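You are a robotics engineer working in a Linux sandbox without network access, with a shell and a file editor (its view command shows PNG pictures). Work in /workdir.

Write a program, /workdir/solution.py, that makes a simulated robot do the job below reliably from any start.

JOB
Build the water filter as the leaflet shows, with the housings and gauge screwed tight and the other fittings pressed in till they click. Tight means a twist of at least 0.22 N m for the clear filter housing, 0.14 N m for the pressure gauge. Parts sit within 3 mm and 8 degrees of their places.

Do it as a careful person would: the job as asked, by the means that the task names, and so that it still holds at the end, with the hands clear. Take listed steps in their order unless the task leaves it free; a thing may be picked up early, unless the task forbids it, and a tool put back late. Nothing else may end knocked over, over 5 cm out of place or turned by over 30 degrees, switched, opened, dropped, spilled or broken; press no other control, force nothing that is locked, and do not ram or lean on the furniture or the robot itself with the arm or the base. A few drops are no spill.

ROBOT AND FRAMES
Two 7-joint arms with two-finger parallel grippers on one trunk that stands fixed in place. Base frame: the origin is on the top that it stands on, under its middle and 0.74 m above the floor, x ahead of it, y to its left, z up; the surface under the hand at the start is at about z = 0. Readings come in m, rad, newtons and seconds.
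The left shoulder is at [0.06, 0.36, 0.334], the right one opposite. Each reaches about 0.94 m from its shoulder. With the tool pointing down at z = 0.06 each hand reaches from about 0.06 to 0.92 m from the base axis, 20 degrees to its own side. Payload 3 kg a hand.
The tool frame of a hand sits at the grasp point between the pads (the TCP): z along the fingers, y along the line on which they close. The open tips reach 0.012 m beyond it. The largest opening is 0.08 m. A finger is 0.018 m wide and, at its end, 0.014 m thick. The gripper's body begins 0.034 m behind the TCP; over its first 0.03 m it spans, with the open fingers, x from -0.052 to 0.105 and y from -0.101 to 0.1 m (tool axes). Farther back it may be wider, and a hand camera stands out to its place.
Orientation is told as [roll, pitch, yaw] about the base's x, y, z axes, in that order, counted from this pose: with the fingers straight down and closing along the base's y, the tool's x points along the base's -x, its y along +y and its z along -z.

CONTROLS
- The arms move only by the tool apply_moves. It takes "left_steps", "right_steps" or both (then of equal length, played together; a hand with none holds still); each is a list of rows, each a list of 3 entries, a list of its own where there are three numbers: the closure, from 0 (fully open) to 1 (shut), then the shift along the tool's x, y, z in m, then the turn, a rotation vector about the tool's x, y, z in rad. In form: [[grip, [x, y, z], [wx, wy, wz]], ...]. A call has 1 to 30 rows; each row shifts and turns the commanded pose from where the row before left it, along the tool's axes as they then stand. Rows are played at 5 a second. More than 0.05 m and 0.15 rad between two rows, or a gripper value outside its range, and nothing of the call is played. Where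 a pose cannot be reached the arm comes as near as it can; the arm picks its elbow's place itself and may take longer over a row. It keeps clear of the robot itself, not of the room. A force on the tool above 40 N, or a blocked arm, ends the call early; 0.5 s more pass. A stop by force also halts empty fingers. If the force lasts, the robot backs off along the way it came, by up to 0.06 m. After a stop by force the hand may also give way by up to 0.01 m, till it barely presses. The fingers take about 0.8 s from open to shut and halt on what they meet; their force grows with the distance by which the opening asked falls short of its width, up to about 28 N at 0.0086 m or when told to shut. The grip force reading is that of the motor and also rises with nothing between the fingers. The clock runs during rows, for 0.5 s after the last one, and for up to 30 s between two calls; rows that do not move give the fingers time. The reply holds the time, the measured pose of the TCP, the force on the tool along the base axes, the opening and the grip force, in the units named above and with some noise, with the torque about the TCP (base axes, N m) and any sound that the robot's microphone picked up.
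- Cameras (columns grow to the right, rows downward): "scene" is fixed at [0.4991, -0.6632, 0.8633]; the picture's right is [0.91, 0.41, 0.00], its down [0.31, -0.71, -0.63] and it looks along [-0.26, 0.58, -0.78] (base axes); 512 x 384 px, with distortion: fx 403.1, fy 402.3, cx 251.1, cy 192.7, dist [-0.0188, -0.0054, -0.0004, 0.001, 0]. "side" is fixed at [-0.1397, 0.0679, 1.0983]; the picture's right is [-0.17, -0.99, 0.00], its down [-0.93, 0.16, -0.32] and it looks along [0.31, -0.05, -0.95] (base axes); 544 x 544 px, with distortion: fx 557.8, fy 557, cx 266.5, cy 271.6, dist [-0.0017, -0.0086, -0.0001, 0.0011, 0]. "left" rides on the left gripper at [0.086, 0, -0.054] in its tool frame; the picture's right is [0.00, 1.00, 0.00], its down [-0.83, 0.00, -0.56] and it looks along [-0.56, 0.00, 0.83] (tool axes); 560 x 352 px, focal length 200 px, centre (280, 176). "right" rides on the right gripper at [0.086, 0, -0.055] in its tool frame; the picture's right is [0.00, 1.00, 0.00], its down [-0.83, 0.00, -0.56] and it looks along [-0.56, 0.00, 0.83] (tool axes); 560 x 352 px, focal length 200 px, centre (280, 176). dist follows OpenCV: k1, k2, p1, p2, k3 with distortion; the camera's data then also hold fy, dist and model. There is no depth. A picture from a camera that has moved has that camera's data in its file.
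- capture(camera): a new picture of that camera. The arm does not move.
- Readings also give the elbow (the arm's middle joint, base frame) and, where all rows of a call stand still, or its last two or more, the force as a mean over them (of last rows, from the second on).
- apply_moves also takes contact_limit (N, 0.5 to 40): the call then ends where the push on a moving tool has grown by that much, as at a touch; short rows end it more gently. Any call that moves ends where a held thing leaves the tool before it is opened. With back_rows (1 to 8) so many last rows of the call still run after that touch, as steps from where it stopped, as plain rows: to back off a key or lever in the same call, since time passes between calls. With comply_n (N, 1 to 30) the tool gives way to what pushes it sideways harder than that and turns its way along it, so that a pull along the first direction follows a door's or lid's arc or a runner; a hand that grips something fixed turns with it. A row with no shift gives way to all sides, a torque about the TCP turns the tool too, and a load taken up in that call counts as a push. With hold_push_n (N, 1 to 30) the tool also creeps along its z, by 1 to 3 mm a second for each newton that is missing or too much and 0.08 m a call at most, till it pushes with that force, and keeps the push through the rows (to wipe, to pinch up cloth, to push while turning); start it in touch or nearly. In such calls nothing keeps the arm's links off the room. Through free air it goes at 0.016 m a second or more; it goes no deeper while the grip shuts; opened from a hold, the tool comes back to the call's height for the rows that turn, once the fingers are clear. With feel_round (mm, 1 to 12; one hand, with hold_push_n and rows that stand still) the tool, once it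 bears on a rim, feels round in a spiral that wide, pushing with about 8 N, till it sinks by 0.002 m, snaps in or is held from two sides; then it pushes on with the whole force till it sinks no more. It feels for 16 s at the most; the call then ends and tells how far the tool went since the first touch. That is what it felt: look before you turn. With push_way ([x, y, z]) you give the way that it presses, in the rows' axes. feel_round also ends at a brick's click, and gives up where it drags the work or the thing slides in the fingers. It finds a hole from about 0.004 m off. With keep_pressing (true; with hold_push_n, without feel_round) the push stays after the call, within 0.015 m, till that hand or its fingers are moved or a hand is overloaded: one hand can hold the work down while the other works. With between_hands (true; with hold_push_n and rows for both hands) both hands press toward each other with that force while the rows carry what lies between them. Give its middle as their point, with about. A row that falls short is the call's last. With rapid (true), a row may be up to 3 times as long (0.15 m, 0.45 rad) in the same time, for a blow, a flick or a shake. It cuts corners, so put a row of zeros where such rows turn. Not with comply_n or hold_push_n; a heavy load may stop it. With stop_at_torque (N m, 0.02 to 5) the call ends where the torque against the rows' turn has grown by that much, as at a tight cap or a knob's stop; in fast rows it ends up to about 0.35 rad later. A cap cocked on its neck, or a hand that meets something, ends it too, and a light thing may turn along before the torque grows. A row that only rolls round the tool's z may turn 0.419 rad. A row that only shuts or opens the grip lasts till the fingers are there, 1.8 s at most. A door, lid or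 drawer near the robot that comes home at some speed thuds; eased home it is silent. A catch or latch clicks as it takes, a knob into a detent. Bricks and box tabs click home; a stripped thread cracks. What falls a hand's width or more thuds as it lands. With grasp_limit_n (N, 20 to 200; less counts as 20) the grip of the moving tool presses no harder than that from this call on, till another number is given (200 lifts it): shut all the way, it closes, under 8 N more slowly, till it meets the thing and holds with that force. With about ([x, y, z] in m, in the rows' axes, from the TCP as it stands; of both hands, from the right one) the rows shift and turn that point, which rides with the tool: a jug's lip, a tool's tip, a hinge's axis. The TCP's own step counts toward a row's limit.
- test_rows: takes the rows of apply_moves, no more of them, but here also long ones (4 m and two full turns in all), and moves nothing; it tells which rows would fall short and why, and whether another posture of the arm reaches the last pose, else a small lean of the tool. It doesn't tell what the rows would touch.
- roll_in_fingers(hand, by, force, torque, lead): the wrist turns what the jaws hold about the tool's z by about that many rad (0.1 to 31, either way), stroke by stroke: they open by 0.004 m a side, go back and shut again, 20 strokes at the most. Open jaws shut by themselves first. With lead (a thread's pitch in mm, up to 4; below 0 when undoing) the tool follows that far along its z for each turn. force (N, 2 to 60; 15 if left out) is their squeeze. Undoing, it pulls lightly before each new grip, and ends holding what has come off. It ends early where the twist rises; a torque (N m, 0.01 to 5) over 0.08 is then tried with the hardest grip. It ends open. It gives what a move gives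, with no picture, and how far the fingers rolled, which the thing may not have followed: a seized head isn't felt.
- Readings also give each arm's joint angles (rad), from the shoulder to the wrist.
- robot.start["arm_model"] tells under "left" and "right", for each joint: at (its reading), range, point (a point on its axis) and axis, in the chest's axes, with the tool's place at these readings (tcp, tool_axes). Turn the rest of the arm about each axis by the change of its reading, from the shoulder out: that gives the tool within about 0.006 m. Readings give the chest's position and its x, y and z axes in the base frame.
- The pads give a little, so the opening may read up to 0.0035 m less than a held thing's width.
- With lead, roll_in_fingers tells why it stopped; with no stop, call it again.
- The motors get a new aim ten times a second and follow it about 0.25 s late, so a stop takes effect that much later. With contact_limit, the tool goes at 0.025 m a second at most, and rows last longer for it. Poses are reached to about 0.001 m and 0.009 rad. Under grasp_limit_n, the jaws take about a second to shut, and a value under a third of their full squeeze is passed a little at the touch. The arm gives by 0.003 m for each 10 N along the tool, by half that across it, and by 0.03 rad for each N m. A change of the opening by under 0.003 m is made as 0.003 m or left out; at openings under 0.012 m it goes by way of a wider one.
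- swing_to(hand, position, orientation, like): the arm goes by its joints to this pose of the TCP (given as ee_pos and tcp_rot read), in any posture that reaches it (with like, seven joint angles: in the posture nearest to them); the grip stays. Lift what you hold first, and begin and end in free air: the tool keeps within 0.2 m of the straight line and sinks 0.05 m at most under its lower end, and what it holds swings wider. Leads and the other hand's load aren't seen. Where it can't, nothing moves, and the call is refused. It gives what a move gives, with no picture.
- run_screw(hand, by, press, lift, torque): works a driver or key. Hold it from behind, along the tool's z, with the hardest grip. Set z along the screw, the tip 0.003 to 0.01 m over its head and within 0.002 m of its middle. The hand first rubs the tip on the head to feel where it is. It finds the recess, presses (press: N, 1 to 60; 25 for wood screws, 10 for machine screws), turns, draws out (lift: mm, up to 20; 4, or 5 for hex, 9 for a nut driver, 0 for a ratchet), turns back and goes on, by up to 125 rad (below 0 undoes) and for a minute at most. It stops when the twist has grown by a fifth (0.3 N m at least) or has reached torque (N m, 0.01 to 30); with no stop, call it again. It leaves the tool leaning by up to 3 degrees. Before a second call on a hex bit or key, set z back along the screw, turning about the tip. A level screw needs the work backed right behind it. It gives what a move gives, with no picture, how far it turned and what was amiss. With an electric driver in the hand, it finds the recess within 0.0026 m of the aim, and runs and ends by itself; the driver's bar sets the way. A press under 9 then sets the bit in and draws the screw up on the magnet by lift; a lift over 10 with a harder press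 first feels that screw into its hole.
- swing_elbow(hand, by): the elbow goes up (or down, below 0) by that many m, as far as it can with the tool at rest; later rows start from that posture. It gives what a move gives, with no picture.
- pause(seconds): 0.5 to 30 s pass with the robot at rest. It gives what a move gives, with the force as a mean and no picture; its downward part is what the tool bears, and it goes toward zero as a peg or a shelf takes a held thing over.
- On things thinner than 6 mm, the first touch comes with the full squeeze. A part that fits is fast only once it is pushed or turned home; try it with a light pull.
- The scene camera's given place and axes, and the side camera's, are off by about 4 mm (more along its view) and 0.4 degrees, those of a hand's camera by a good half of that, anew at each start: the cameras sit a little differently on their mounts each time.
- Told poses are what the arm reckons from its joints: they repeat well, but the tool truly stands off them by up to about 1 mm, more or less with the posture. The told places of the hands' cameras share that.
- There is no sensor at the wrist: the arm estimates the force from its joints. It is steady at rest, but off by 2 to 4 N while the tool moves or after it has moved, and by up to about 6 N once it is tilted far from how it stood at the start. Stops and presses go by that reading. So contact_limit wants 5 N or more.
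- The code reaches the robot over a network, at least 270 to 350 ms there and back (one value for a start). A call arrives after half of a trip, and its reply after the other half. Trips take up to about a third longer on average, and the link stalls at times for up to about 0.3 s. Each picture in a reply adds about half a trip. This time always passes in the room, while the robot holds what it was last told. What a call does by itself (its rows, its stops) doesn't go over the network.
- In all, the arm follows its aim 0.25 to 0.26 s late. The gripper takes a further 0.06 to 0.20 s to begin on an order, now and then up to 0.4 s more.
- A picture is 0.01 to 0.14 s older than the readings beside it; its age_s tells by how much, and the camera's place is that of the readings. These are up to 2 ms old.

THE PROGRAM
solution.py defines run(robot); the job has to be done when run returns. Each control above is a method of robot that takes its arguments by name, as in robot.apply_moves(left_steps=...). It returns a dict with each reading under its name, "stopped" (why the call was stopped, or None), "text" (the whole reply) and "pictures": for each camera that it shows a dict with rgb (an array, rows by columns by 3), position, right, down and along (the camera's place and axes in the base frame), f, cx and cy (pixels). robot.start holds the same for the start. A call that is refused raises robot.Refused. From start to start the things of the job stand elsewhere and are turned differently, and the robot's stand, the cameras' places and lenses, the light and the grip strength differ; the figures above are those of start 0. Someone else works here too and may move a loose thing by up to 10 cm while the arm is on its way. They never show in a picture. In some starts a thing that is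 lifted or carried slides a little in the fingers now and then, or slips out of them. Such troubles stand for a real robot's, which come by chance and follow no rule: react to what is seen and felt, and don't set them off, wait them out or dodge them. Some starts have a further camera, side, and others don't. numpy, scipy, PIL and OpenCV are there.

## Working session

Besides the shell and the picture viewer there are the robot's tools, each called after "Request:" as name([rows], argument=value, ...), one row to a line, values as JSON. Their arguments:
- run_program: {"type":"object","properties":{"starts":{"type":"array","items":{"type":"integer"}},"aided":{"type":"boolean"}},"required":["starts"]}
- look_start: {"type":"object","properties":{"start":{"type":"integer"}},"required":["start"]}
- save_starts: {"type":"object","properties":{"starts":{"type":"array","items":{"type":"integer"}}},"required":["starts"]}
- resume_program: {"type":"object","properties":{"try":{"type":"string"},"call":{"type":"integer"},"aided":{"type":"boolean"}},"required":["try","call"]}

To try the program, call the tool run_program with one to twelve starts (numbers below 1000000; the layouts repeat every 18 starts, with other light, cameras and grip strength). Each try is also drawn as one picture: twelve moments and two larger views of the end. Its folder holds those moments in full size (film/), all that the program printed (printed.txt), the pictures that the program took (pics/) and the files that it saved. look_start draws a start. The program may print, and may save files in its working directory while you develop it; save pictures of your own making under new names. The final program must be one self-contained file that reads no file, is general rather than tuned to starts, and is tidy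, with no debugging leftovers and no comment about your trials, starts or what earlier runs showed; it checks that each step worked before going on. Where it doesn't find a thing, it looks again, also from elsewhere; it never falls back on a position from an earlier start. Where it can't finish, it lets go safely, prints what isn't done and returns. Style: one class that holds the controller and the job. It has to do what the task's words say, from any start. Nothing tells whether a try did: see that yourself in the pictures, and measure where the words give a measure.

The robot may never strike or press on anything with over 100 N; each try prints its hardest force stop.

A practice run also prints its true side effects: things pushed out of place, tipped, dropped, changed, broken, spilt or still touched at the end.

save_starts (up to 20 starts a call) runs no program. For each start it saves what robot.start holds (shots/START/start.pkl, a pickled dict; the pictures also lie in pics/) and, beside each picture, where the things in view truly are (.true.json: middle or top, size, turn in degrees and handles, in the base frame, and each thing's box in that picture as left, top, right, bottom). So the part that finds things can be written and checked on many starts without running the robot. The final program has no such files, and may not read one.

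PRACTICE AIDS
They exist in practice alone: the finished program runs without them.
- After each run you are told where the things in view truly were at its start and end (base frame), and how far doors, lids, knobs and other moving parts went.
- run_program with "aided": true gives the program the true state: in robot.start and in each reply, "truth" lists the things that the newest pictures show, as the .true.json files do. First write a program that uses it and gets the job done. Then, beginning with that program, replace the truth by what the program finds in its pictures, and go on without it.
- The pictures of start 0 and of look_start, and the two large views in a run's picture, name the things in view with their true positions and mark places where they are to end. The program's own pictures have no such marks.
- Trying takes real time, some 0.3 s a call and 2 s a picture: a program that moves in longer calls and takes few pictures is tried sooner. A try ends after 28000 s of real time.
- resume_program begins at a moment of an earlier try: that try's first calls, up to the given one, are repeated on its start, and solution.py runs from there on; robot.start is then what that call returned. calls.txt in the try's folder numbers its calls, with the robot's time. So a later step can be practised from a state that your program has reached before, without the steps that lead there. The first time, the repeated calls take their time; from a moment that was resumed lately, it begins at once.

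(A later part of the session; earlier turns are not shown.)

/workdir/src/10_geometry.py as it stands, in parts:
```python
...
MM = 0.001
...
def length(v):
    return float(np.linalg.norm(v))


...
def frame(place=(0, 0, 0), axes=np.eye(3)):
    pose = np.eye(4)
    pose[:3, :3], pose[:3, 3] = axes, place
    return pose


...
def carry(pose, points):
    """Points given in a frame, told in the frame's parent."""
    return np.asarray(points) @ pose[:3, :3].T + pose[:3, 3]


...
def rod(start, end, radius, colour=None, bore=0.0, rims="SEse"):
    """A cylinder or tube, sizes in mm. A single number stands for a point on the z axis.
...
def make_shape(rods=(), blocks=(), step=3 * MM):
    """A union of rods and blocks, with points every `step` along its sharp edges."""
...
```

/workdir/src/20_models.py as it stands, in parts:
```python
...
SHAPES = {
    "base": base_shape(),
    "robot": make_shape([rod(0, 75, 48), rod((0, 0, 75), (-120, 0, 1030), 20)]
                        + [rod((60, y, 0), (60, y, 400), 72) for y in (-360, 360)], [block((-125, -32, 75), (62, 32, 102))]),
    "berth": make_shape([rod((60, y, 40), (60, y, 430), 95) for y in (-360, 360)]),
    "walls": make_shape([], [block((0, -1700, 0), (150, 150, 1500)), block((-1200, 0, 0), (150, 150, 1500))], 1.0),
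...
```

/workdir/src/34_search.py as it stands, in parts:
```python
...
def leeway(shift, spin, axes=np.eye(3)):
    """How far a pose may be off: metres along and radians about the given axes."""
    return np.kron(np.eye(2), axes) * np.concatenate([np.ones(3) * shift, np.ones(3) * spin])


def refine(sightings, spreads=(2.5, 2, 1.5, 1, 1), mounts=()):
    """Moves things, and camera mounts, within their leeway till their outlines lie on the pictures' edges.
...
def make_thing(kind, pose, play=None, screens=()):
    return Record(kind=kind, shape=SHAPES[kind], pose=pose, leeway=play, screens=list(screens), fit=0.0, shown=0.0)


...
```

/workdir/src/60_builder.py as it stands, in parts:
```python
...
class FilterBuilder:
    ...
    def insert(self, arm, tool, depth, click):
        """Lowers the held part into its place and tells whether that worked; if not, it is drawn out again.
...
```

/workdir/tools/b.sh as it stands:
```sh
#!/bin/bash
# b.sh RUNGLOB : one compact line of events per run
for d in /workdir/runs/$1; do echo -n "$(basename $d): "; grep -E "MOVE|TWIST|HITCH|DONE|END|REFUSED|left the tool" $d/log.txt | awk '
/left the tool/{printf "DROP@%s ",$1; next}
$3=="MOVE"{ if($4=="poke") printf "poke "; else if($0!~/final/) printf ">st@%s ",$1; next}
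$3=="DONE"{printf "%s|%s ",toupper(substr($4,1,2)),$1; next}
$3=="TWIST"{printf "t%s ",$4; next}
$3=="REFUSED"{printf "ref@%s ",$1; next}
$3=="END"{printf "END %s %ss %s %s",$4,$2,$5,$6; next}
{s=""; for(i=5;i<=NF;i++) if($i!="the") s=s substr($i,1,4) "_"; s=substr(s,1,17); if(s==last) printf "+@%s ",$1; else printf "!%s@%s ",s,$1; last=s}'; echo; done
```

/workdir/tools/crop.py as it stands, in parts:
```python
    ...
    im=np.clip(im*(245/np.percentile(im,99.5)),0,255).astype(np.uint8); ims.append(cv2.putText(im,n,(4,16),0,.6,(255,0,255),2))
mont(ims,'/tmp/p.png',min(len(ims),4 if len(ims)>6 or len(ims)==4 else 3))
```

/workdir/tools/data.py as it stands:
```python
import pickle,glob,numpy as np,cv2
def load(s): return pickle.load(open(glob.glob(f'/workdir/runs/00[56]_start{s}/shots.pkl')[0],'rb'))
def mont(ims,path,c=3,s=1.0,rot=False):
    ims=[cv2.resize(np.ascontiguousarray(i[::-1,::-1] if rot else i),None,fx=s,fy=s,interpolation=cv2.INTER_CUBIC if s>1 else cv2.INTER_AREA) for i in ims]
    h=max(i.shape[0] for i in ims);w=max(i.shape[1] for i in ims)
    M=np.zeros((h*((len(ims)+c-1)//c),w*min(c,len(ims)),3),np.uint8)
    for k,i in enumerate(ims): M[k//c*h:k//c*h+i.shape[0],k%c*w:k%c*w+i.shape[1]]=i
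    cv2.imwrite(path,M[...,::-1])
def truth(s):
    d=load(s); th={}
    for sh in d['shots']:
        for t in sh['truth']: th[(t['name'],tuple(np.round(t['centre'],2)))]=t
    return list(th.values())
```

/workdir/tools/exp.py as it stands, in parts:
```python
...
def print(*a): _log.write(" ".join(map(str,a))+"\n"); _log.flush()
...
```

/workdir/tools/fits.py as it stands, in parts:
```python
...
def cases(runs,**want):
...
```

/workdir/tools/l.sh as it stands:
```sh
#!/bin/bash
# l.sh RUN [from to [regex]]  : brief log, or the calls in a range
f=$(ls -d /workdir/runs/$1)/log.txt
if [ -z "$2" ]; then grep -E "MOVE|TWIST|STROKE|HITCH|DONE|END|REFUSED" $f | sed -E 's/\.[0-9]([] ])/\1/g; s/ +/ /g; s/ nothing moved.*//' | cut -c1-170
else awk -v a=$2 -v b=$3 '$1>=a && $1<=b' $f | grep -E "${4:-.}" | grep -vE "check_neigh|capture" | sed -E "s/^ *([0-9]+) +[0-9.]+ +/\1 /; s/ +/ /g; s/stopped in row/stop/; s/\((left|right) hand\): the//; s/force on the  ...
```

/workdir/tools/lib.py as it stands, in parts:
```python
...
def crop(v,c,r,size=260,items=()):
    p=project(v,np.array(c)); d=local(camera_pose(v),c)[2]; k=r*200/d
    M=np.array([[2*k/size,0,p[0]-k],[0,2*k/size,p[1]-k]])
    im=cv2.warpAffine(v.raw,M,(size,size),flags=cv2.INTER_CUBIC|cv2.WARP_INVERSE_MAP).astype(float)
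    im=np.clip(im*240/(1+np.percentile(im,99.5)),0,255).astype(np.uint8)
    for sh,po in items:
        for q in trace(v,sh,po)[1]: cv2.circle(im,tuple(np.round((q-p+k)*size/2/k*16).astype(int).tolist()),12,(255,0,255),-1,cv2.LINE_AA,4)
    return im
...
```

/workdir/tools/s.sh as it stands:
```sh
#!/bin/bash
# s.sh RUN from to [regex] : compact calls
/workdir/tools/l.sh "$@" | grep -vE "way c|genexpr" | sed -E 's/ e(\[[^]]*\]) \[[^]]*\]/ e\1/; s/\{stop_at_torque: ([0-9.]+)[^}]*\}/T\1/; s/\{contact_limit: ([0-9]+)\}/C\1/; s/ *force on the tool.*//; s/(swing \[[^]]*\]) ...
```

```bash
cd /workdir && tools/b.sh "018_start7" && tools/l.sh 018_start7 | tail -22 && tools/s.sh 018_start7 700 800
```

```text
018_start7: poke poke RI|67 DROP@81 !ring_slip_out_of_@81 poke RI|118 RI|139 CR|159 DROP@168 !blac_slip_out_of_@168 BL|195 GR|214 t0.47 HO|269 t0.56 HO|324 !hous_does_not_get@409 +@446 t0.49 HO|461 >st@461 >st@480 EL|521 t0.22 t0.26 t0.19 t0.38 GA|665 !stop_need_anot_st@681 ST|693 !knob_is_not_wher_@699 !knob_did_not_go_i@729 KN|742 !spou_need_anot_st@758 +@763 !spou_did_not_go_i@773 +@783 >st@783 DROP@785 !spou_slip_out_of_@785 !ther_is_no_way_to@793 END 13 1601.5s cpu57 real4432
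 665 1391 MOVE stopper left [354 155 35] tilt45 op33 c1 -> left [317 -81 62] tilt45 op33 c1 final w15 tips12 gc0 cpu49 real3966
 681 1417 HITCH RuntimeError the stopper needs another stance 
 681 1417 MOVE stopper held -> left [316 -81 62] tilt52 op33 c1 final w15 tips12 gc0 cpu50 real4014
 693 1435 DONE stopper 
 693 1435 MOVE knob left [257 -313 25] tilt30 op47 c1 -> left [315 -140 58] tilt30 op47 c1 final w29 tips2 gc0 cpu50 real4070
 699 1444 HITCH RuntimeError the knob is not where it was 
 707 1459 MOVE knob left [263 -366 30] tilt30 op47 c1 -> left [315 -140 63] tilt30 op47 c1 final w29 tips8 gc0 cpu51 real4108
 729 1499 HITCH RuntimeError the knob did not go in 
 729 1499 MOVE knob held -> left [314 -140 66] tilt30 op47 c5 final w29 tips8 gc0 cpu52 real4211
 742 1517 DONE knob 
 742 1517 MOVE spout right [420 -456 143] tilt13 op27 c0 -> right [313 -200 170] tilt15 op27 c0 final w9 tips121 gc2 cpu52 real4270
 758 1541 HITCH RuntimeError the spout needs another stance 
 758 1541 MOVE spout held -> right [312 -202 202] tilt22 op27 c0 final w9 tips121 gc2 cpu53 real4309
 763 1546 HITCH RuntimeError the spout needs another stance 
 763 1546 MOVE spout held -> right [313 -201 236] tilt26 op27 c0 final w9 tips121 gc2 cpu53 real4322
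 773 1563 HITCH RuntimeError the spout did not go in 
 773 1563 MOVE spout held -> right [313 -201 236] tilt26 op27 c12 final w9 tips121 gc2 cpu55 real4359
 783 1579 HITCH RuntimeError the spout did not go in 
 783 1579 MOVE spout held -> right [420 -450 212] tilt25 op27 c21 w9 tips121 gc2 cpu57 real4397
 785 1585 HITCH RuntimeError the spout slipped out of the fingers 
 793 1597 HITCH LookupError there is no way to get the spout to its place 
 794 1601 END 13 cpu57 real4432
700 . l 3 [257.9 -314.0 175.0] e[0.3 -0.2 -0.0] F [-1.2, -0.7, -0.3] op 46.8 
701 . l swing [308.6 -202.6 207.8] F [-0.9, -0.1, 1.2] op 46.8 dq0.03
702 . l 1 [308.6 -202.8 207.8] e[-0.2 -0.1 -0.2] F [-1.1, -0.3, 1.4] op 79.7 
704 . l swing [343.8 -263.4 221.9] F [-1.1, 1.4, -1.0] op 79.7 dq0.10
706 . l swing [328.0 -213.7 207.8] F [-0.6, -1.7, 0.7] op 79.7 dq0.07
707 search knob s1.07 f0.65 [263.8 -366.6 16.9] err[-0.2 -0.6 -2.1] tilt 0.6/0
707 MOVE knob left [263.8 -366.6 30.9] tilt30 op47 c1.6 -> left [315.1 -140.5 63.5] tilt30 op47 c1.9 final w29 tips8 gc0.8 cpu51 real4108
708 . l swing [263.6 -367.1 150.9] F [-0.8, 0.3, 0.6] op 79.7 dq0.01
709 . l 1 [263.7 -366.9 150.9] e[-0.0 -0.0 0.0] F [-0.7, 0.3, 0.6] op 46.8 
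710 approach knob s1.28 f0.76 d[0.4 0.8 0.0] [264.2 -365.8 18.1] err[0.2 0.2 -0.9] tilt 0.1/0
711 . l 3 [264.9 -365.8 55.6] e[0.7 0.1 0.5] F [-1.8, 0.4, 0.0] op 46.8 
712 approach knob s1.13 f0.70 d[-0.0 0.1 0.0] [264.2 -365.8 18.1] err[0.2 0.2 -0.9] tilt 0.3/0
713 . l 1 [263.4 -365.3 51.6] e[-0.9 0.5 -0.8] F [-1.5, 0.3, 0.9] op 46.8 
714 . l 6 C8 [264.1 -365.8 30.5] e[-0.1 -0.0 -0.4] F [-1.2, 0.6, 0.7] op 46.8 
715 . l 1 [264.1 -365.8 30.5] e[-0.1 -0.0 -0.2] F [-1.2, 0.5, 0.6] op 28.8 
716 . l 3 [264.5 -365.8 55.1] e[0.3 -0.1 0.4] F [-1.2, 0.3, -1.0] op 28.8 
717 . l 2 [263.3 -365.8 144.5] e[-1.0 0.0 -0.5] F [-1.4, -0.7, -0.1] op 28.8 
718 . l swing [576.6 227.9 414.1] F [-0.4, -0.7, 0.3] op 28.8 dq0.11
719 . l swing [315.2 -140.6 183.2] F [-0.4, 2.9, -0.6] op 28.8 dq0.07
720 prior knob [315.1 -140.6 170.8] err[-0.9 -0.6 -0.2] tilt 0.2/0
720 fitted knob s0.54 f0.40 d[0.3 0.1 -1.0] [315.3 -140.5 169.8] err[-0.7 -0.5 -1.2] tilt 0.4/0
720 fitted knob s0.73 f0.55 d[-0.2 0.1 -0.2] [315.4 -140.4 167.7] err[-0.6 -0.4 -3.3] tilt 0.2/0 SLID
720 track base s0.73 f0.79 d[-0.1 0.1 0.1] [360.6 -81.7 28.1] err[-0.4 1.3 -0.9] tilt 0.0/0 yaw -91.5/-92.0
721 . l 3 [315.0 -140.7 92.2] e[0.2 -0.1 0.1] F [-0.9, 2.6, 0.0] op 28.8 
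722 prior knob [315.2 -140.6 76.7] err[-0.8 -0.6 -3.3] tilt 0.3/1
722 fitted knob s0.69 f0.58 d[-0.2 0.0 -0.1] [315.0 -140.6 76.6] err[-1.0 -0.6 -3.4] tilt 0.5/1
722 track base s0.66 f0.80 d[-0.2 -0.2 0.0] [360.4 -81.8 28.0] err[-0.6 1.2 -1.0] tilt 0.0/0 yaw -91.5/-92.0
723 . l 1 [314.7 -141.0 84.5] e[-0.0 -0.2 0.2] F [-0.9, 2.2, 0.8] op 28.8 
724 . l 7 C8 [314.4 -141.5 74.5] e[-0.3 -0.7 8.3] F [-0.7, 1.5, 1.1] op 28.8 ! stop 6
725 . l 3 C8 [313.6 -141.2 67.1] e[-1.2 -0.4 0.9] F [-2.3, -2.2, 3.0] op 28.8 
726 . l 10 C27 [314.1 -141.7 63.8] e[-0.6 -0.9 6.6] F [-1.4, 0.6, 15.7] op 28.8 
727 . l 1 [314.0 -141.6 64.1] e[-0.8 -0.8 2.4] F [-2.9, -1.2, 6.6] op 28.8 
728 . l 7 C9 [313.9 -141.2 68.2] e[-0.9 -0.4 -0.5] F [-2.3, -2.1, -1.8] op 28.8 
729 . l 4 [315.3 -139.9 89.1] e[0.5 0.9 0.9] F [-1.3, 0.8, -1.6] op 28.8 
729 HITCH knob did not go in 
729 MOVE knob held -> left [314.7 -140.7 66.2] tilt30 op47 c5.6 final w29 tips8 gc0.8 cpu52 real4211
730 . l 2 [315.2 -140.5 178.3] e[0.1 -0.1 -0.4] F [-1.4, 0.5, -1.5] op 28.8 
731 . l swing [314.6 -140.9 155.5] F [-0.5, 0.7, 0.5] op 28.8 dq0.03
732 prior knob [314.8 -140.8 139.9] err[-1.2 0.2 -4.1] tilt 0.2/1
732 fitted knob s0.75 f0.56 d[-0.1 0.2 0.6] [314.8 -140.6 140.5] err[-1.2 0.4 -3.5] tilt 0.4/1
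732 track base s0.71 f0.77 d[0.3 0.3 -0.0] [360.8 -81.5 28.0] err[-0.2 1.5 -1.0] tilt 0.0/0 yaw -91.6/-92.0
733 . l 2 [314.7 -140.9 92.3] e[-0.3 -0.4 0.8] F [-0.1, 0.0, -1.6] op 28.8 
734 prior knob [314.7 -140.7 77.3] err[-1.3 0.3 -2.7] tilt 0.3/2
734 fitted knob s0.73 f0.61 d[0.1 0.2 -0.4] [314.8 -140.5 76.9] err[-1.2 0.5 -3.1] tilt 0.2/2
734 track base s0.70 f0.78 d[0.1 -0.3 0.1] [360.9 -81.9 28.1] err[-0.1 1.1 -0.9] tilt 0.0/0 yaw -91.6/-92.0
735 . l 1 [314.8 -140.8 83.2] e[-0.3 0.1 -0.8] F [-0.5, -0.4, -1.2] op 28.8 
736 . l 6 C8 [314.8 -141.2 74.9] e[-0.3 -0.2 8.8] F [-1.1, 0.3, -1.1] op 28.8 ! stop 5
737 . l 3 C8 [314.4 -140.7 74.7] e[-0.7 0.3 8.7] F [-0.8, -0.2, -1.8] op 28.8 ! stop 3
738 . l 5 {hold_push_n: 26, feel_round: 4} [313.7 -140.7 62.4] e[-0.7 0.0 -12.3] F [-0.2, 1.2, -0.7] op 28.8 ! the left tool went since the first touc
739 . l 2 C8 [313.8 -140.7 62.5] e[0.1 -0.0 -3.5] F [-0.5, 0.6, -1.4] op 28.8 ! stop 2
740 . l 2 C8 [313.8 -140.7 62.5] e[0.1 -0.0 -3.5] F [-0.7, 0.8, -1.4] op 28.8 ! stop 2
741 . l 1 [313.8 -140.7 62.5] e[0.0 0.0 0.0] F [-0.2, 1.0, -0.7] op 46.8 
742 . l 3 [313.2 -140.5 102.7] e[-0.6 0.2 0.2] F [-0.9, 0.1, -2.7] op 46.8 
742 DONE knob 
742 MOVE spout right [420.6 -456.9 143.0] tilt13 op27 c0.2 -> right [313.6 -200.6 170.5] tilt15 op27 c0.5 final w9 tips121 gc2.0 cpu52 real4270
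743 . l 2 [313.5 -140.4 192.7] e[-0.0 0.2 0.0] F [-1.1, 0.6, -2.0] op 46.8 
744 . l swing [446.2 459.1 462.1] F [-0.5, 0.3, -2.0] op 46.8 dq0.01
745 . r swing [420.2 -456.9 202.9] F [0.3, -0.4, -0.8] op 49.9 dq0.02
746 . r 1 [420.1 -456.9 202.7] e[-0.3 -0.0 -0.3] F [0.2, -0.9, -0.6] op 27.0 
747 approach spout s0.78 f0.47 d[0.6 -0.4 -0.0] [418.9 -480.1 85.8] err[-0.1 1.9 -3.2] tilt 3.7/4 yaw -95.1/-95.0
748 . r 1 [421.4 -458.3 189.8] e[-0.3 -0.6 0.0] F [-0.3, -0.7, -1.2] op 27.0 
749 approach spout s0.88 f0.57 d[0.1 -0.5 0.0] [419.0 -480.6 85.6] err[-0.0 1.4 -3.4] tilt 4.4/4 yaw -95.7/-95.0
750 . r 1 [422.2 -459.3 187.0] e[-0.1 -0.4 0.2] F [-0.4, -0.2, -0.2] op 27.0 
751 . r 11 C8 [422.7 -459.5 143.5] e[0.4 -0.6 0.5] F [0.8, -0.3, -1.2] op 27.0 
752 . r 1 [422.6 -458.6 143.0] e[0.1 0.6 -0.2] F [-0.1, 0.1, -1.4] op 9.6 
753 . r 3 [423.0 -458.2 167.1] e[0.5 0.9 -0.2] F [0.6, -0.4, -3.1] op 9.6 
754 . r 3 [422.9 -458.6 287.3] e[0.1 0.1 0.2] F [-0.6, 0.4, -3.1] op 9.6 
755 . r swing [312.9 -200.6 290.4] F [1.2, -0.6, -1.8] op 9.6 dq0.02
756 prior spout [311.7 -226.9 234.4] err[5.7 2.1 -4.6] tilt 0.3/4 yaw -91.6/-109.0
756 fitted spout s0.54 f0.28 d[0.7 -0.2 0.5] [312.4 -227.2 234.9] err[6.4 1.8 -4.1] tilt 0.3/4 yaw -91.5/-109.0
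756 fitted spout s0.70 f0.36 d[1.2 0.2 -0.0] [316.2 -221.4 231.3] err[10.2 7.6 -7.7] tilt 1.7/4 yaw -91.6/-109.0 SLID
756 track base s0.77 f0.66 d[-0.8 -0.8 -0.0] [360.1 -82.6 28.0] err[-0.9 0.4 -1.0] tilt 0.0/0 yaw -91.7/-92.0
757 . r 2 [310.5 -205.3 205.4] e[0.8 0.2 0.1] F [0.1, -0.4, -1.4] op 9.6 
758 prior spout [312.6 -227.3 146.7] err[10.6 6.7 -8.3] tilt 0.1/5 yaw -91.7/-109.0
758 fitted spout s0.58 f0.27 d[-0.2 0.1 -0.2] [312.4 -227.3 146.5] err[10.4 6.7 -8.5] tilt 0.1/5 yaw -91.7/-109.0
758 fitted spout s0.69 f0.32 d[0.7 0.4 -0.1] [314.5 -224.3 116.4] err[12.5 9.7 -38.6] tilt 5.0/5 yaw -91.7/-109.0 SLID
758 track base s0.78 f0.70 d[0.3 -0.1 -0.0] [360.4 -82.7 28.0] err[-0.6 0.3 -1.0] tilt 0.0/0 yaw -91.7/-92.0
758 HITCH spout needs another stance 
758 MOVE spout held -> right [312.4 -202.2 202.0] tilt22 op27 c0.4 final w9 tips121 gc2.0 cpu53 real4309
759 . r 3 [309.6 -205.0 325.2] e[-0.4 0.4 -0.2] F [0.0, -0.7, -2.7] op 9.6 
760 . r 2 [312.8 -202.3 322.3] e[0.5 -0.1 0.3] F [1.3, -0.8, -2.0] op 9.6 
761 prior spout [312.6 -227.4 234.7] err[10.6 7.6 -39.3] tilt 0.2/9 yaw -91.8/-109.0
761 fitted spout s0.67 f0.36 d[0.2 0.8 -0.9] [312.9 -226.6 233.9] err[10.9 8.4 -40.1] tilt 0.7/9 yaw -92.0/-109.0
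761 track base s0.74 f0.68 d[-0.4 -0.3 -0.0] [360.0 -83.0 28.0] err[-1.0 -0.0 -1.0] tilt 0.0/0 yaw -91.6/-92.0
762 . r 2 [312.3 -203.1 235.2] e[0.1 -0.5 0.5] F [0.5, -0.7, -2.2] op 9.6 
763 prior spout [312.2 -228.5 147.1] err[10.2 7.5 -39.9] tilt 0.1/10 yaw -91.5/-108.0
763 fitted spout s0.63 f0.30 d[0.3 0.3 -0.3] [312.5 -228.2 146.8] err[10.5 7.8 -40.2] tilt 0.4/10 yaw -91.6/-108.0
763 fitted spout s0.76 f0.39 d[1.1 0.2 -0.8] [315.4 -223.9 112.1] err[13.4 12.1 -74.9] tilt 3.7/10 yaw -92.0/-108.0 SLID
763 track base s0.78 f0.73 d[0.4 -0.5 -0.0] [360.4 -83.5 28.0] err[-0.6 -0.5 -1.0] tilt 0.0/0 yaw -91.7/-92.0
763 HITCH spout needs another stance 
763 MOVE spout held -> right [313.9 -201.6 236.5] tilt26 op27 c0.4 final w9 tips121 gc2.0 cpu53 real4322
764 . r 3 [311.9 -202.7 354.3] e[-0.4 0.2 -0.7] F [-0.2, -1.0, -2.8] op 9.6 
765 . r 2 [314.5 -201.8 357.2] e[0.5 -0.2 0.7] F [-0.3, -1.0, -2.7] op 9.6 
766 prior spout [313.0 -228.4 235.2] err[11.0 8.6 -75.8] tilt 0.2/13 yaw -92.0/-108.0
766 fitted spout s0.81 f0.37 d[0.7 -0.1 -0.3] [313.7 -228.5 234.9] err[11.7 8.5 -76.1] tilt 0.6/13 yaw -92.2/-108.0
766 track base s0.74 f0.62 d[-0.4 0.0 -0.0] [360.0 -83.5 28.0] err[-1.0 -0.5 -1.0] tilt 0.0/0 yaw -91.6/-92.0
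767 . r 2 [313.9 -202.2 269.3] e[0.1 -0.5 0.5] F [0.7, -0.2, -1.1] op 9.6 
768 prior spout [312.3 -228.9 147.0] err[10.3 9.1 -77.0] tilt 0.1/13 yaw -91.7/-107.0
768 fitted spout s0.78 f0.41 d[-0.1 -0.3 -0.0] [312.2 -229.1 147.0] err[10.2 8.9 -77.0] tilt 0.2/13 yaw -91.7/-107.0
768 track base s0.72 f0.70 d[0.1 -0.3 -0.0] [360.2 -83.9 28.0] err[-0.8 -0.9 -1.0] tilt 0.0/0 yaw -91.8/-92.0
769 . r 1 [314.4 -202.0 261.0] e[0.7 -0.1 0.2] F [-0.2, -0.6, -2.2] op 9.6 
770 . r 8 C8 [314.2 -202.0 237.0] e[0.5 -0.1 0.1] F [1.2, 0.0, -1.8] op 9.6 
771 . r 10 C27 [313.9 -201.1 228.0] e[0.2 0.8 0.1] F [0.4, -0.2, -1.4] op 9.6 
772 . r 7 C9 [314.2 -201.7 234.8] e[0.5 0.2 -0.1] F [0.8, -0.3, -3.7] op 9.6 
773 . r 5 [313.6 -201.6 264.9] e[-0.1 0.3 -0.0] F [1.4, -1.1, -3.1] op 9.6 
773 HITCH spout did not go in 
773 MOVE spout held -> right [313.7 -201.9 236.9] tilt26 op27 c12.4 final w9 tips121 gc2.0 cpu55 real4359
774 . r 2 [313.5 -201.7 355.2] e[-0.1 -0.0 0.3] F [0.5, -1.0, -2.9] op 9.6 
775 . r 1 [313.8 -201.8 356.6] e[0.2 0.1 -0.3] F [0.8, -0.6, -3.6] op 9.6 
776 prior spout [310.8 -228.6 234.3] err[9.8 8.4 -76.7] tilt 0.5/13 yaw -91.7/-107.0
776 fitted spout s0.87 f0.44 d[0.6 -0.7 0.2] [311.4 -229.2 234.4] err[10.4 7.8 -76.6] tilt 0.4/13 yaw -91.7/-107.0
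776 track base s0.65 f0.57 d[-0.1 0.6 0.0] [360.0 -83.3 28.0] err[-1.0 -0.3 -1.0] tilt 0.0/0 yaw -91.7/-92.0
777 . r 2 [313.7 -201.1 268.8] e[0.2 0.1 -0.1] F [0.3, -0.2, -1.9] op 9.6 
778 prior spout [311.0 -228.1 146.6] err[10.0 7.9 -76.4] tilt 0.4/13 yaw -91.8/-108.0
778 fitted spout s0.77 f0.39 d[-0.7 -1.5 0.4] [310.3 -229.6 147.0] err[9.3 6.4 -76.0] tilt 1.1/13 yaw -91.7/-108.0
778 track base s0.73 f0.70 d[0.1 0.0 -0.0] [360.1 -83.2 28.0] err[-0.9 -0.2 -1.0] tilt 0.0/0 yaw -91.7/-92.0
779 . r 1 [314.0 -201.0 260.2] e[0.3 0.2 -0.5] F [1.2, -0.7, -1.5] op 9.6 
780 . r 8 C8 [313.9 -200.7 236.4] e[0.3 0.5 -0.4] F [0.3, -0.9, -0.6] op 9.6 
781 . r 9 C27 [313.6 -201.6 227.9] e[-0.1 -0.4 0.1] F [0.4, -0.3, -0.2] op 9.6 
782 . r 7 C9 [313.2 -201.4 234.6] e[-0.4 -0.2 -0.1] F [0.6, -0.6, -2.3] op 9.6 
783 . r 6 [313.2 -201.7 265.1] e[-0.4 -0.5 0.4] F [0.4, -0.4, -2.6] op 9.6 
783 HITCH spout did not go in 
783 MOVE spout held -> right [420.5 -450.1 212.3] tilt25 op27 c21.6 w9 tips121 gc2.0 cpu57 real4397
784 . r 2 [313.6 -201.2 354.9] e[0.2 0.2 -0.1] F [0.2, -0.8, -1.9] op 9.6 
785 . r swing [419.7 -447.3 332.3] F [-0.4, -1.7, 0.0] op 0.0 dq0.03 ! heard: thud stopped  held thing left the tool
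785 HITCH spout slipped out of the fingers 
786 . r 1 [419.9 -447.2 332.3] e[0.2 0.1 0.0] F [-0.3, -1.7, 0.0] op 12.1 
787 . r swing [445.6 -448.1 222.1] F [0.7, -1.9, 0.4] op 12.1 dq0.05
788 . r 1 [445.6 -448.0 222.0] e[-0.1 0.3 0.2] F [0.6, -1.9, 0.3] op 80.0 
790 . r swing [374.8 -547.8 208.3] F [0.1, -1.0, -0.4] op 80.0 dq0.01
792 . r swing [545.4 -517.5 208.0] F [-0.8, -0.8, -0.2] op 80.0 dq0.04
793 search spout s0.97 f0.51 [597.4 -267.6 78.0] err[142.4 271.4 66.0] tilt 148.0/95 yaw 33.8/-20.0
793 HITCH LookupError there is no way to get the spout to its place 
794 . r swing [446.1 -458.8 462.0] F [-0.8, 0.1, -0.8] op 80.0 dq0.01
794 END 13 cpu57 real4432
```

```bash
cd /workdir && for d in runs/018*; do awk -v r=$(basename $d) '/MOVE/{first=1; held=($0~/held/)} / prior /{ if(first&&!held){ s=$0; sub(/.*prior /,"",s); sub(/\[[^]]*\] /,"",s); printf "%s %s | ", $1, s; first=0}} END{print "  <"r}' $d/log.txt; done | sed -E 's/err//g; s/tilt /t/g' | cut -c1-1100; tools/s.sh 018_start12 659 691
```

```text
41 ring [0.6 -0.0 0.8] t0.2/1 | 92 ring [1.8 0.2 2.3] t0.2/1 | 113 ring [1.2 0.0 -0.7] t0.1/2 | 134 cream [1.0 -0.2 0.8] t0.0/180 | 155 black [0.3 0.1 -0.9] t0.1/0 | 193 green [0.0 0.8 1.5] t0.2/0 | 213 housing [0.5 -0.2 -0.4] t0.2/0 | 398 housing [0.4 -0.4 -0.6] t0.1/0 | 539 housing [-1.8 11.2 1.1] t0.3/9 |   <018_start1
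41 ring [0.3 0.0 0.5] t0.1/1 | 72 ring [0.6 0.7 0.7] t0.1/2 | 102 ring [0.1 -0.7 0.3] t0.3/2 | 132 cream [0.1 0.4 23.7] t0.2/0 | 153 black [0.1 0.7 -0.4] t0.1/1 | 202 green [0.7 0.5 1.1] t0.4/179 | 224 housing [-0.5 1.6 0.1] t0.0/2 | 285 housing [-0.0 0.7 -0.7] t0.2/0 | 340 housing [-1.7 -0.4 -0.1] t0.4/2 | 406 elbow [0.4 1.0 -0.4] t0.1/2 yaw 120.0/-63.0 | 426 elbow [0.5 -0.9 1.7] t0.1/4 yaw 3.9/-177.0 | 449 gauge [1.3 2.5 -0.4] t0.2/0 | 608 stopper [-0.5 0.4 -0.9] t0.1/5 | 630 knob [-0.9 2.2 -0.3] t0.1/0 | 672 spout [4.2 0.8 -4.5] t0.1/4 yaw -175.4/-171.0 |   <018_start12
59 ring [1.2 -0.6 0.1] t0.2/2 | 79 ring [0.4 0.4 -0.4] t0.2/2 | 110 ring [-3.0 -0.6 0.4] t0.2/3 | 141 cream [-0.7 0.1 -0.7] t0.2/0 | 162 black [-0.3 -0.4 -0.9] t0.1/0 | 181 green [-0.6 0.3 -1.4] t0.1/0 | 212 housing [-0.2 0.3 -0.4] t0.3/1 | 273 housing [-0.5 -0.1 -0.0] t0.2/0 | 329 housing [-0.5 -1.9 -0.8] t0.2/1 | 386 elbow [-0.5 1.6 -1.0] t0.1/1 yaw -179.7/-2.0 | 414 elbow [-0.2 -0.1 0.9] t0.1/0 yaw 0.3/-180.0 | 444 elbow [1.5 0.4 -0.2] t0.2/1 yaw 120.2/-55.0 | 477 elbow [0.1 0.5 -0.8] t0.1/0 yaw -119.9/56.0 | 505 elbow [-1.1 -0.6 2.4] t89.9/92 yaw -74.7/105.0 | 528 elbow [-0.7 1.0 -0.5] t0.2/0 yaw 179.8/4.0 | 556 elbow [-0.5 0.1 0.6] t0.2/1 yaw 0.2/-179.0 | 585 elbow [-0.4 -0.7 0.2] t0.2/1 yaw 0.2/-178.0 | 614 elbow [1.0 1.2 -0.4] t0.2/2 yaw 120.2/-54.0 |   <018_start13
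41 ring [-0.2 -0.6 -1.4] t0.2/10 | 83 ring [-2.0 -1.6 1.6] t0.1/3 | 113 ring [-1.8 -2.2 1.5] t0.1/1 | 147 cream [-0.4 -0.1 -1.2] t0.3/0 | 166 black [-0.7 -1.5 -0.3] t0.2/0 | 187 green [0.4 0.9 0.2] t0.3/0 | 247 housing [0.9 -0.9 0.7] t0.0/2 | 311 housing [-0.5 1.2 0.7] t0.3/2 |   <018_start15
41 ring [-0.4 -0.8 0.6] t0.2/1 | 62 ring [1.7 1.1 1.1] t0.2/1 | 82 ring [-3.7 -1.7 3.4] t0.1/4 | 103 cream [-0.2 -0.6 -0.2] t0.2/0 | 124 black [-0.3 -0.1 -0.6] t0.3/0 | 143 green [-0.5 -0.7 -1.0] t0.2/0 | 162 housing [-0.1 0.5 -0.6] t0.2/0 | 217 housing [-0.2 1.4 0.1] t0.3/0 |   <018_start16
41 ring [0.9 0.2 1.3] t0.1/0 | 61 ring [0.8 0.3 0.8] t0.2/2 | 91 ring [3.3 3.2 0.9] t0.1/1 | 111 cream [-0.2 1.0 -0.5] t0.1/0 | 132 black [1.1 1.4 -0.1] t0.3/1 | 153 green [-0.1 -1.4 -0.8] t0.1/0 | 174 housing [0.3 1.0 -0.8] t0.1/0 |   <018_start2
41 ring [-0.7 0.9 -0.2] t0.1/1 | 102 ring [-0.6 0.7 0.5] t0.1/1 | 132 ring [-0.5 -0.3 -0.4] t0.1/4 | 152 cream [-1.0 -0.6 7.9] t0.2/1 | 188 black [0.3 1.4 -0.5] t0.2/0 | 207 green [-0.3 -1.3 0.2] t0.3/0 | 228 housing [0.1 -0.5 0.2] t0.1/0 | 282 housing [0.0 0.5 -0.4] t0.3/0 | 337 housing [-0.6 0.7 -0.8] t0.2/1 | 474 elbow [-0.6 0.2 0.7] t89.9/91 yaw -96.6/84.0 | 492 elbow [-0.7 -0.2 -0.7] t0.3/1 yaw 120.0/-58.0 | 512 elbow [1.1 0.4 -1.4] t0.1/1 yaw 88.3/-91.0 | 535 gauge [-0.2 0.7 -2.3] t0.3/0 | 679 stopper [-0.1 -0.6 -0.4] t0.2/0 | 720 knob [-0.9 -0.6 -0.2] t0.2/0 | 756 spout [5.7 2.1 -4.6] t0.3/4 yaw -91.6/-109.0 |   <018_start7
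41 ring [0.6 -0.4 -0.8] t0.3/3 | 77 ring [-0.2 -1.4 0.7] t0.1/1 | 107 ring [0.8 -0.7 1.1] t0.2/1 | 127 cream [0.6 -0.5 -1.2] t0.2/0 | 148 black [0.1 -1.1 -1.6] t0.2/1 | 167 green [-2.3 -0.6 -0.5] t0.0/0 | 188 housing [0.6 0.4 -0.5] t0.2/0 | 335 housing [-0.7 1.4 -0.3] t0.3/2 | 393 housing [-0.6 0.7 0.9] t89.9/89 | 412 housing [0.6 -1.7 0.2] t0.1/2 |   <018_start8
659 . r 3 [258.3 39.9 96.0] e[-0.3 0.4 -0.3] F [1.5, 0.7, -0.1] op 47.0 
659 DONE knob 
659 MOVE spout right [446.7 -402.3 141.1] tilt3 op27 c0.1 -> right [198.7 32.0 168.5] tilt0 op27 c0.1 final w9 tips121 gc2.0 cpu41 real3137
660 . r 3 [256.9 39.9 217.0] e[-1.6 0.2 0.9] F [1.0, 2.0, -1.3] op 47.0 
661 . r swing [446.3 -402.8 201.1] F [1.1, 0.9, -1.5] op 47.0 dq0.04
662 . r 1 [446.5 -402.5 201.0] e[-0.0 0.1 -0.1] F [1.0, 0.8, -1.5] op 26.9 
663 approach spout s0.92 f0.61 d[-1.0 -0.9 -0.0] [443.9 -426.3 85.8] err[-0.1 1.7 -3.2] tilt 4.0/4 yaw -93.9/-94.0
664 . r 1 [445.7 -403.9 188.6] e[-0.1 0.1 0.2] F [0.3, 0.1, -1.0] op 26.9 
665 approach spout s0.93 f0.63 d[-0.4 -0.0 0.0] [443.5 -426.3 85.5] err[-0.5 1.7 -3.5] tilt 4.2/4 yaw -94.1/-94.0
666 . r 1 [445.8 -403.7 185.2] e[0.1 0.5 -0.2] F [-0.4, -0.2, -0.6] op 26.9 
667 . r 12 C8 [445.6 -404.1 140.7] e[-0.2 0.1 -0.4] F [0.0, -0.4, -0.4] op 26.9 
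668 . r 1 [446.0 -404.0 140.8] e[0.3 0.2 -0.1] F [0.5, -0.5, -0.3] op 9.6 
669 . r 3 [446.0 -403.7 165.4] e[0.3 0.5 0.6] F [1.3, -0.9, -3.3] op 9.6 
670 . r 3 [444.9 -404.1 284.8] e[-1.0 -0.1 -0.3] F [1.6, -0.1, -1.0] op 9.6 
671 . r swing [198.3 31.9 318.2] F [0.9, 0.3, -2.7] op 9.6 dq0.00
672 prior spout [172.2 29.8 264.5] err[4.2 0.8 -4.5] tilt 0.1/4 yaw -175.4/-171.0
672 fitted spout s0.50 f0.29 d[-0.5 -0.1 0.3] [171.8 29.7 264.8] err[3.8 0.7 -4.2] tilt 0.4/4 yaw -175.5/-171.0
672 fitted spout s0.69 f0.36 d[0.0 -0.1 -0.7] [160.2 21.4 251.0] err[-7.8 -7.6 -18.0] tilt 16.3/4 yaw -176.6/-171.0 SLID
672 track base s0.70 f0.67 d[2.3 -0.0 0.2] [324.0 -2.7 28.2] err[3.0 0.3 -0.8] tilt 0.0/0 yaw -175.9/-176.0
673 . r 3 [200.2 30.7 206.7] e[0.6 -0.6 0.3] F [1.5, 0.3, -3.4] op 9.6 
674 prior spout [175.3 30.4 147.1] err[7.3 2.4 -11.9] tilt 0.3/5 yaw -176.1/-172.0
674 fitted spout s0.65 f0.36 d[0.3 -0.2 -0.4] [175.7 30.2 146.7] err[7.7 2.2 -12.3] tilt 0.0/5 yaw -176.2/-172.0
674 track base s0.58 f0.64 d[-0.5 0.4 0.1] [323.5 -2.4 28.1] err[2.5 0.6 -0.9] tilt 0.0/0 yaw -175.8/-176.0
675 . r 1 [198.5 31.6 198.5] e[-0.5 0.2 -0.1] F [0.7, 0.1, -2.2] op 9.6 
676 . r 8 C8 [199.2 31.8 184.0] e[0.2 0.4 9.4] F [1.4, 0.3, -0.9] op 9.6 ! stop 7
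677 . r 4 C8 [199.5 32.2 184.0] e[0.5 0.8 9.3] F [1.7, 0.2, -1.4] op 9.6 ! stop 3
678 . r 5 {hold_push_n: 26, feel_round: 4} [199.1 32.9 183.0] e[-0.4 0.7 -1.0] F [1.1, -1.4, 5.5] op 9.6 ! the right tool went since the first touch: 
679 . r 3 C8 [198.8 33.4 182.8] e[-0.2 0.5 8.1] F [1.8, 0.9, -1.6] op 9.6 ! stop 3
680 . r 3 C8 [198.9 32.9 182.8] e[-0.2 -0.0 8.1] F [1.2, 0.8, -1.5] op 9.6 ! stop 3
681 . r 4 [199.1 32.5 202.5] e[-0.0 -0.4 -0.2] F [0.2, 0.2, -3.0] op 9.6 
681 HITCH spout did not go in 
681 MOVE spout held -> right [446.1 -395.2 150.0] tilt2 op27 c9.3 w9 tips121 gc2.0 cpu42 real3311
682 . r 3 [199.5 32.3 323.0] e[0.4 -0.6 0.3] F [1.6, -0.3, -3.5] op 9.6 
683 . r swing [446.4 -395.3 299.8] F [0.4, 0.3, -2.6] op 9.6 dq0.00
684 prior spout [435.0 -373.5 239.8] err[13.0 -1.5 -14.2] tilt 0.1/6 yaw 120.0/136.0
684 fitted spout s0.55 f0.25 d[-0.3 0.1 -0.1] [434.7 -373.4 239.7] err[12.7 -1.4 -14.3] tilt 0.4/6 yaw 120.0/136.0
684 fitted spout s0.73 f0.33 d[1.2 -0.3 -0.5] [445.1 -378.7 219.0] err[23.1 -6.7 -35.0] tilt 1.8/6 yaw 120.2/136.0 SLID
684 track blue board s1.27 f0.71 d[-4.0 -3.5 -0.0] [354.7 -349.3 14.5] err[3.7 -0.3 -0.5] tilt 0.0/0 yaw -94.5/-95.0
684 HITCH spout needs another stance 
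684 HITCH LookupError there is no way to get the spout to its place 
685 . r 30 C8 [445.9 -394.9 150.1] e[-0.4 0.3 0.2] F [2.7, 0.0, -1.8] op 9.6 
686 . r 30 C8 [447.1 -395.0 139.1] e[0.9 0.2 139.1] F [2.3, 0.7, -0.2] op 9.6 ! stop 4
687 . r 28 C8 [446.5 -395.7 139.1] e[0.3 -0.4 139.1] F [2.6, -0.5, -0.1] op 9.6 ! stop 2
688 . r 1 [446.5 -395.6 139.0] e[0.0 0.1 -0.1] F [2.4, -0.5, -1.0] op 25.6 
689 . r 3 [446.1 -395.5 178.9] e[-0.4 0.3 -0.2] F [1.2, -1.2, -3.8] op 25.6 
690 . r 4 [446.3 -394.8 359.1] e[0.0 0.8 0.1] F [0.4, -2.0, -2.8] op 25.6 
691 . r swing [446.1 -458.2 461.8] F [3.8, -1.3, -1.1] op 25.6 dq0.01
691 END 13 cpu44 real3360
```

```bash
cd /workdir/tools && export OMP_NUM_THREADS=1 && cat > /tmp/c2.py <<'E'
import sys; sys.path.insert(0,'/workdir/tools')
from lib import *
import fits
ims=[]
for run,calls in (('018_start7',(720,679,512,535)),('018_start12',(630,608,426,672,132))):
    for c in fits.cases([run],who='line_up',kind=('knob','stopper','elbow','spout','gauge','cream')):
        if c.call in calls:
            v=c.views[0]; sh=SHAPES[c.kind]
            im=crop(v,carry(c.pose,sh.middle),max(0.03,sh.reach),340,[(sh,c.pose)])
            ims.append(cv2.putText(im,str(c.call),(4,16),0,.6,(255,255,0),2))
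mont(ims,'/tmp/p.png',3)
E
python /tmp/c2.py
```

```text
(no output)
```

View /tmp/p.png

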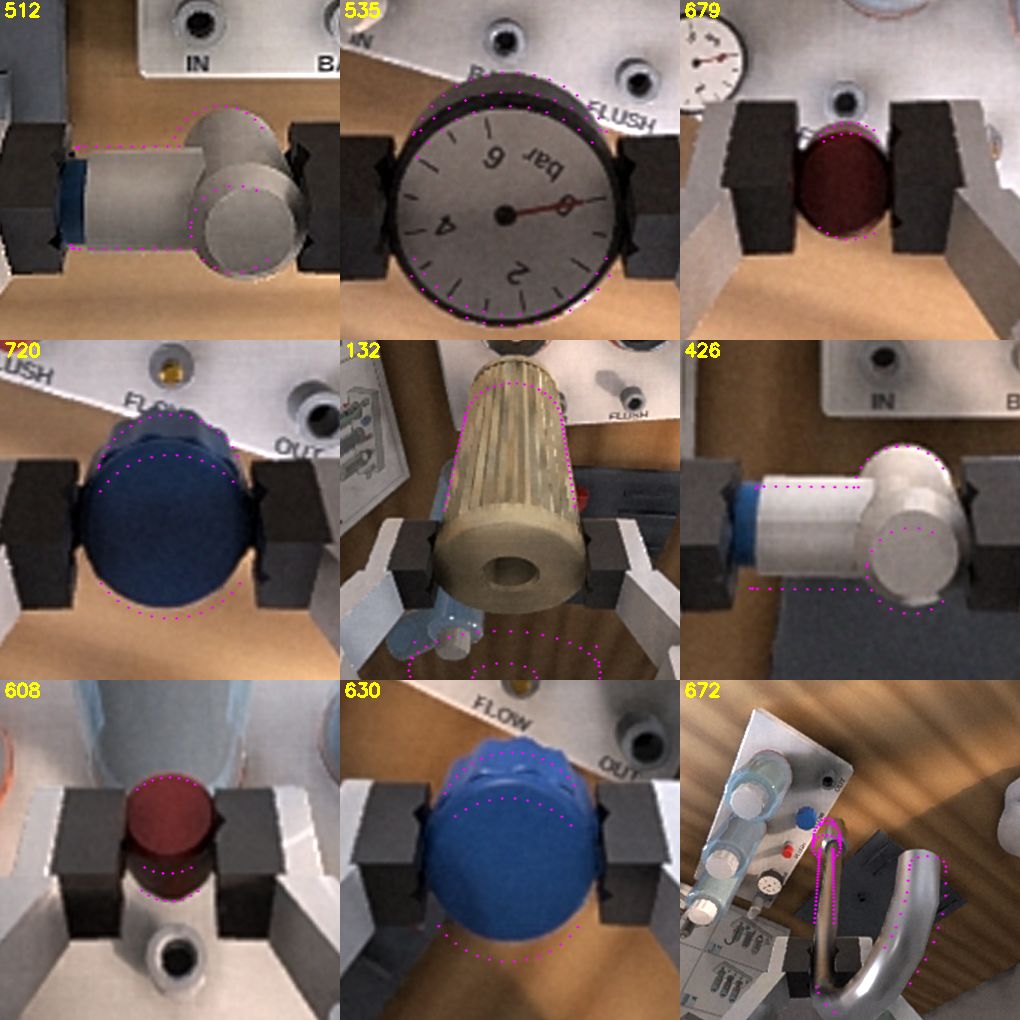

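```bash
cd /workdir/tools && export OMP_NUM_THREADS=1 && cat > /tmp/c3.py <<'E'
import sys; sys.path.insert(0,'/workdir/tools')
from lib import *
import fits
np.set_printoptions(suppress=True,precision=2,linewidth=200)
C=[c for c in fits.cases(['018_start7','018_start12'],who=('line_up','approach'),kind='knob') if c.true and length(c.true['centre']-carry(c.pose,SHAPES['knob'].middle))<0.01]
print(C[0].true, len(C))
ims=[]
for c in C:
    v=c.views[-1]; ims.append(cv2.putText(crop(v,np.array(c.true['centre']),0.022,250),str(c.call),(4,16),0,.6,(255,255,0),2))
mont(ims[:8],'/tmp/p.png',4)
for top in (16,17,18,19,20):
    row=[]
    for rt in (13,13.5,14,14.5):
        sh=make_shape([rod(0, 12, 14.4, "blue", bore=4.5, rims="Ss"), rod(12, top-1.7, 14.4, "blue", rims=""), rod(top-1.7, top, rt, "blue", rims="E")], step=2 * MM)
        f=[]
        for c in C:
            t=make_thing('knob',frame(np.array(c.true['centre'])-0.0105*Z),leeway(0.0007,0.01),c.screens); t.shape=sh
            refine([(c.views[-1],t)],(4,3,2,1.5,1,1)); f.append(t.fit)
        row.append(np.mean(f))
    print(top,np.array(row))
E
python /tmp/c3.py; grep -E "spout|knob|elbow|stopper|gauge" /workdir/view/truths.txt | head -6 | cut -c1-200
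```

```text
{'name': 'blue flow knob', 'centre': [0.258, -0.314, 0.019], 'size': [0.03, 0.03, 0.021], 'yaw': -94.0, 'tilt': 0, 'foot_top_z': [0.008, 0.029]} 15
16 [0.4  0.47 0.53 0.59]
17 [0.44 0.51 0.59 0.62]
18 [0.51 0.58 0.62 0.6 ]
19 [0.57 0.61 0.61 0.55]
20 [0.6  0.6  0.54 0.5 ]
    blue flow knob           [0.204, -0.182, 0.015] [0.03, 0.03, 0.021] 157.0 90 [-0.006, 0.036] {}
    pressure gauge           [0.214, -0.356, 0.022] [0.04, 0.04, 0.034] -127.0 51 [-0.01, 0.054] {}
    red flush stopper        [0.233, 0.298, 0.021] [0.016, 0.016, 0.026] 48.0 0 [0.008, 0.034] {}
    steel filter spout       [0.368, -0.409, 0.089] [0.073, 0.019, 0.16] -90.0 5 [0.006, 0.171] {}
    white inlet elbow        [0.284, 0.368, 0.016] [0.037, 0.018, 0.039] 63.0 90 [0.006, 0.027] {}
    blue flow knob           [0.278, -0.064, 0.019] [0.03, 0.03, 0.021] 44.0 0 [0.008, 0.029] {}
```

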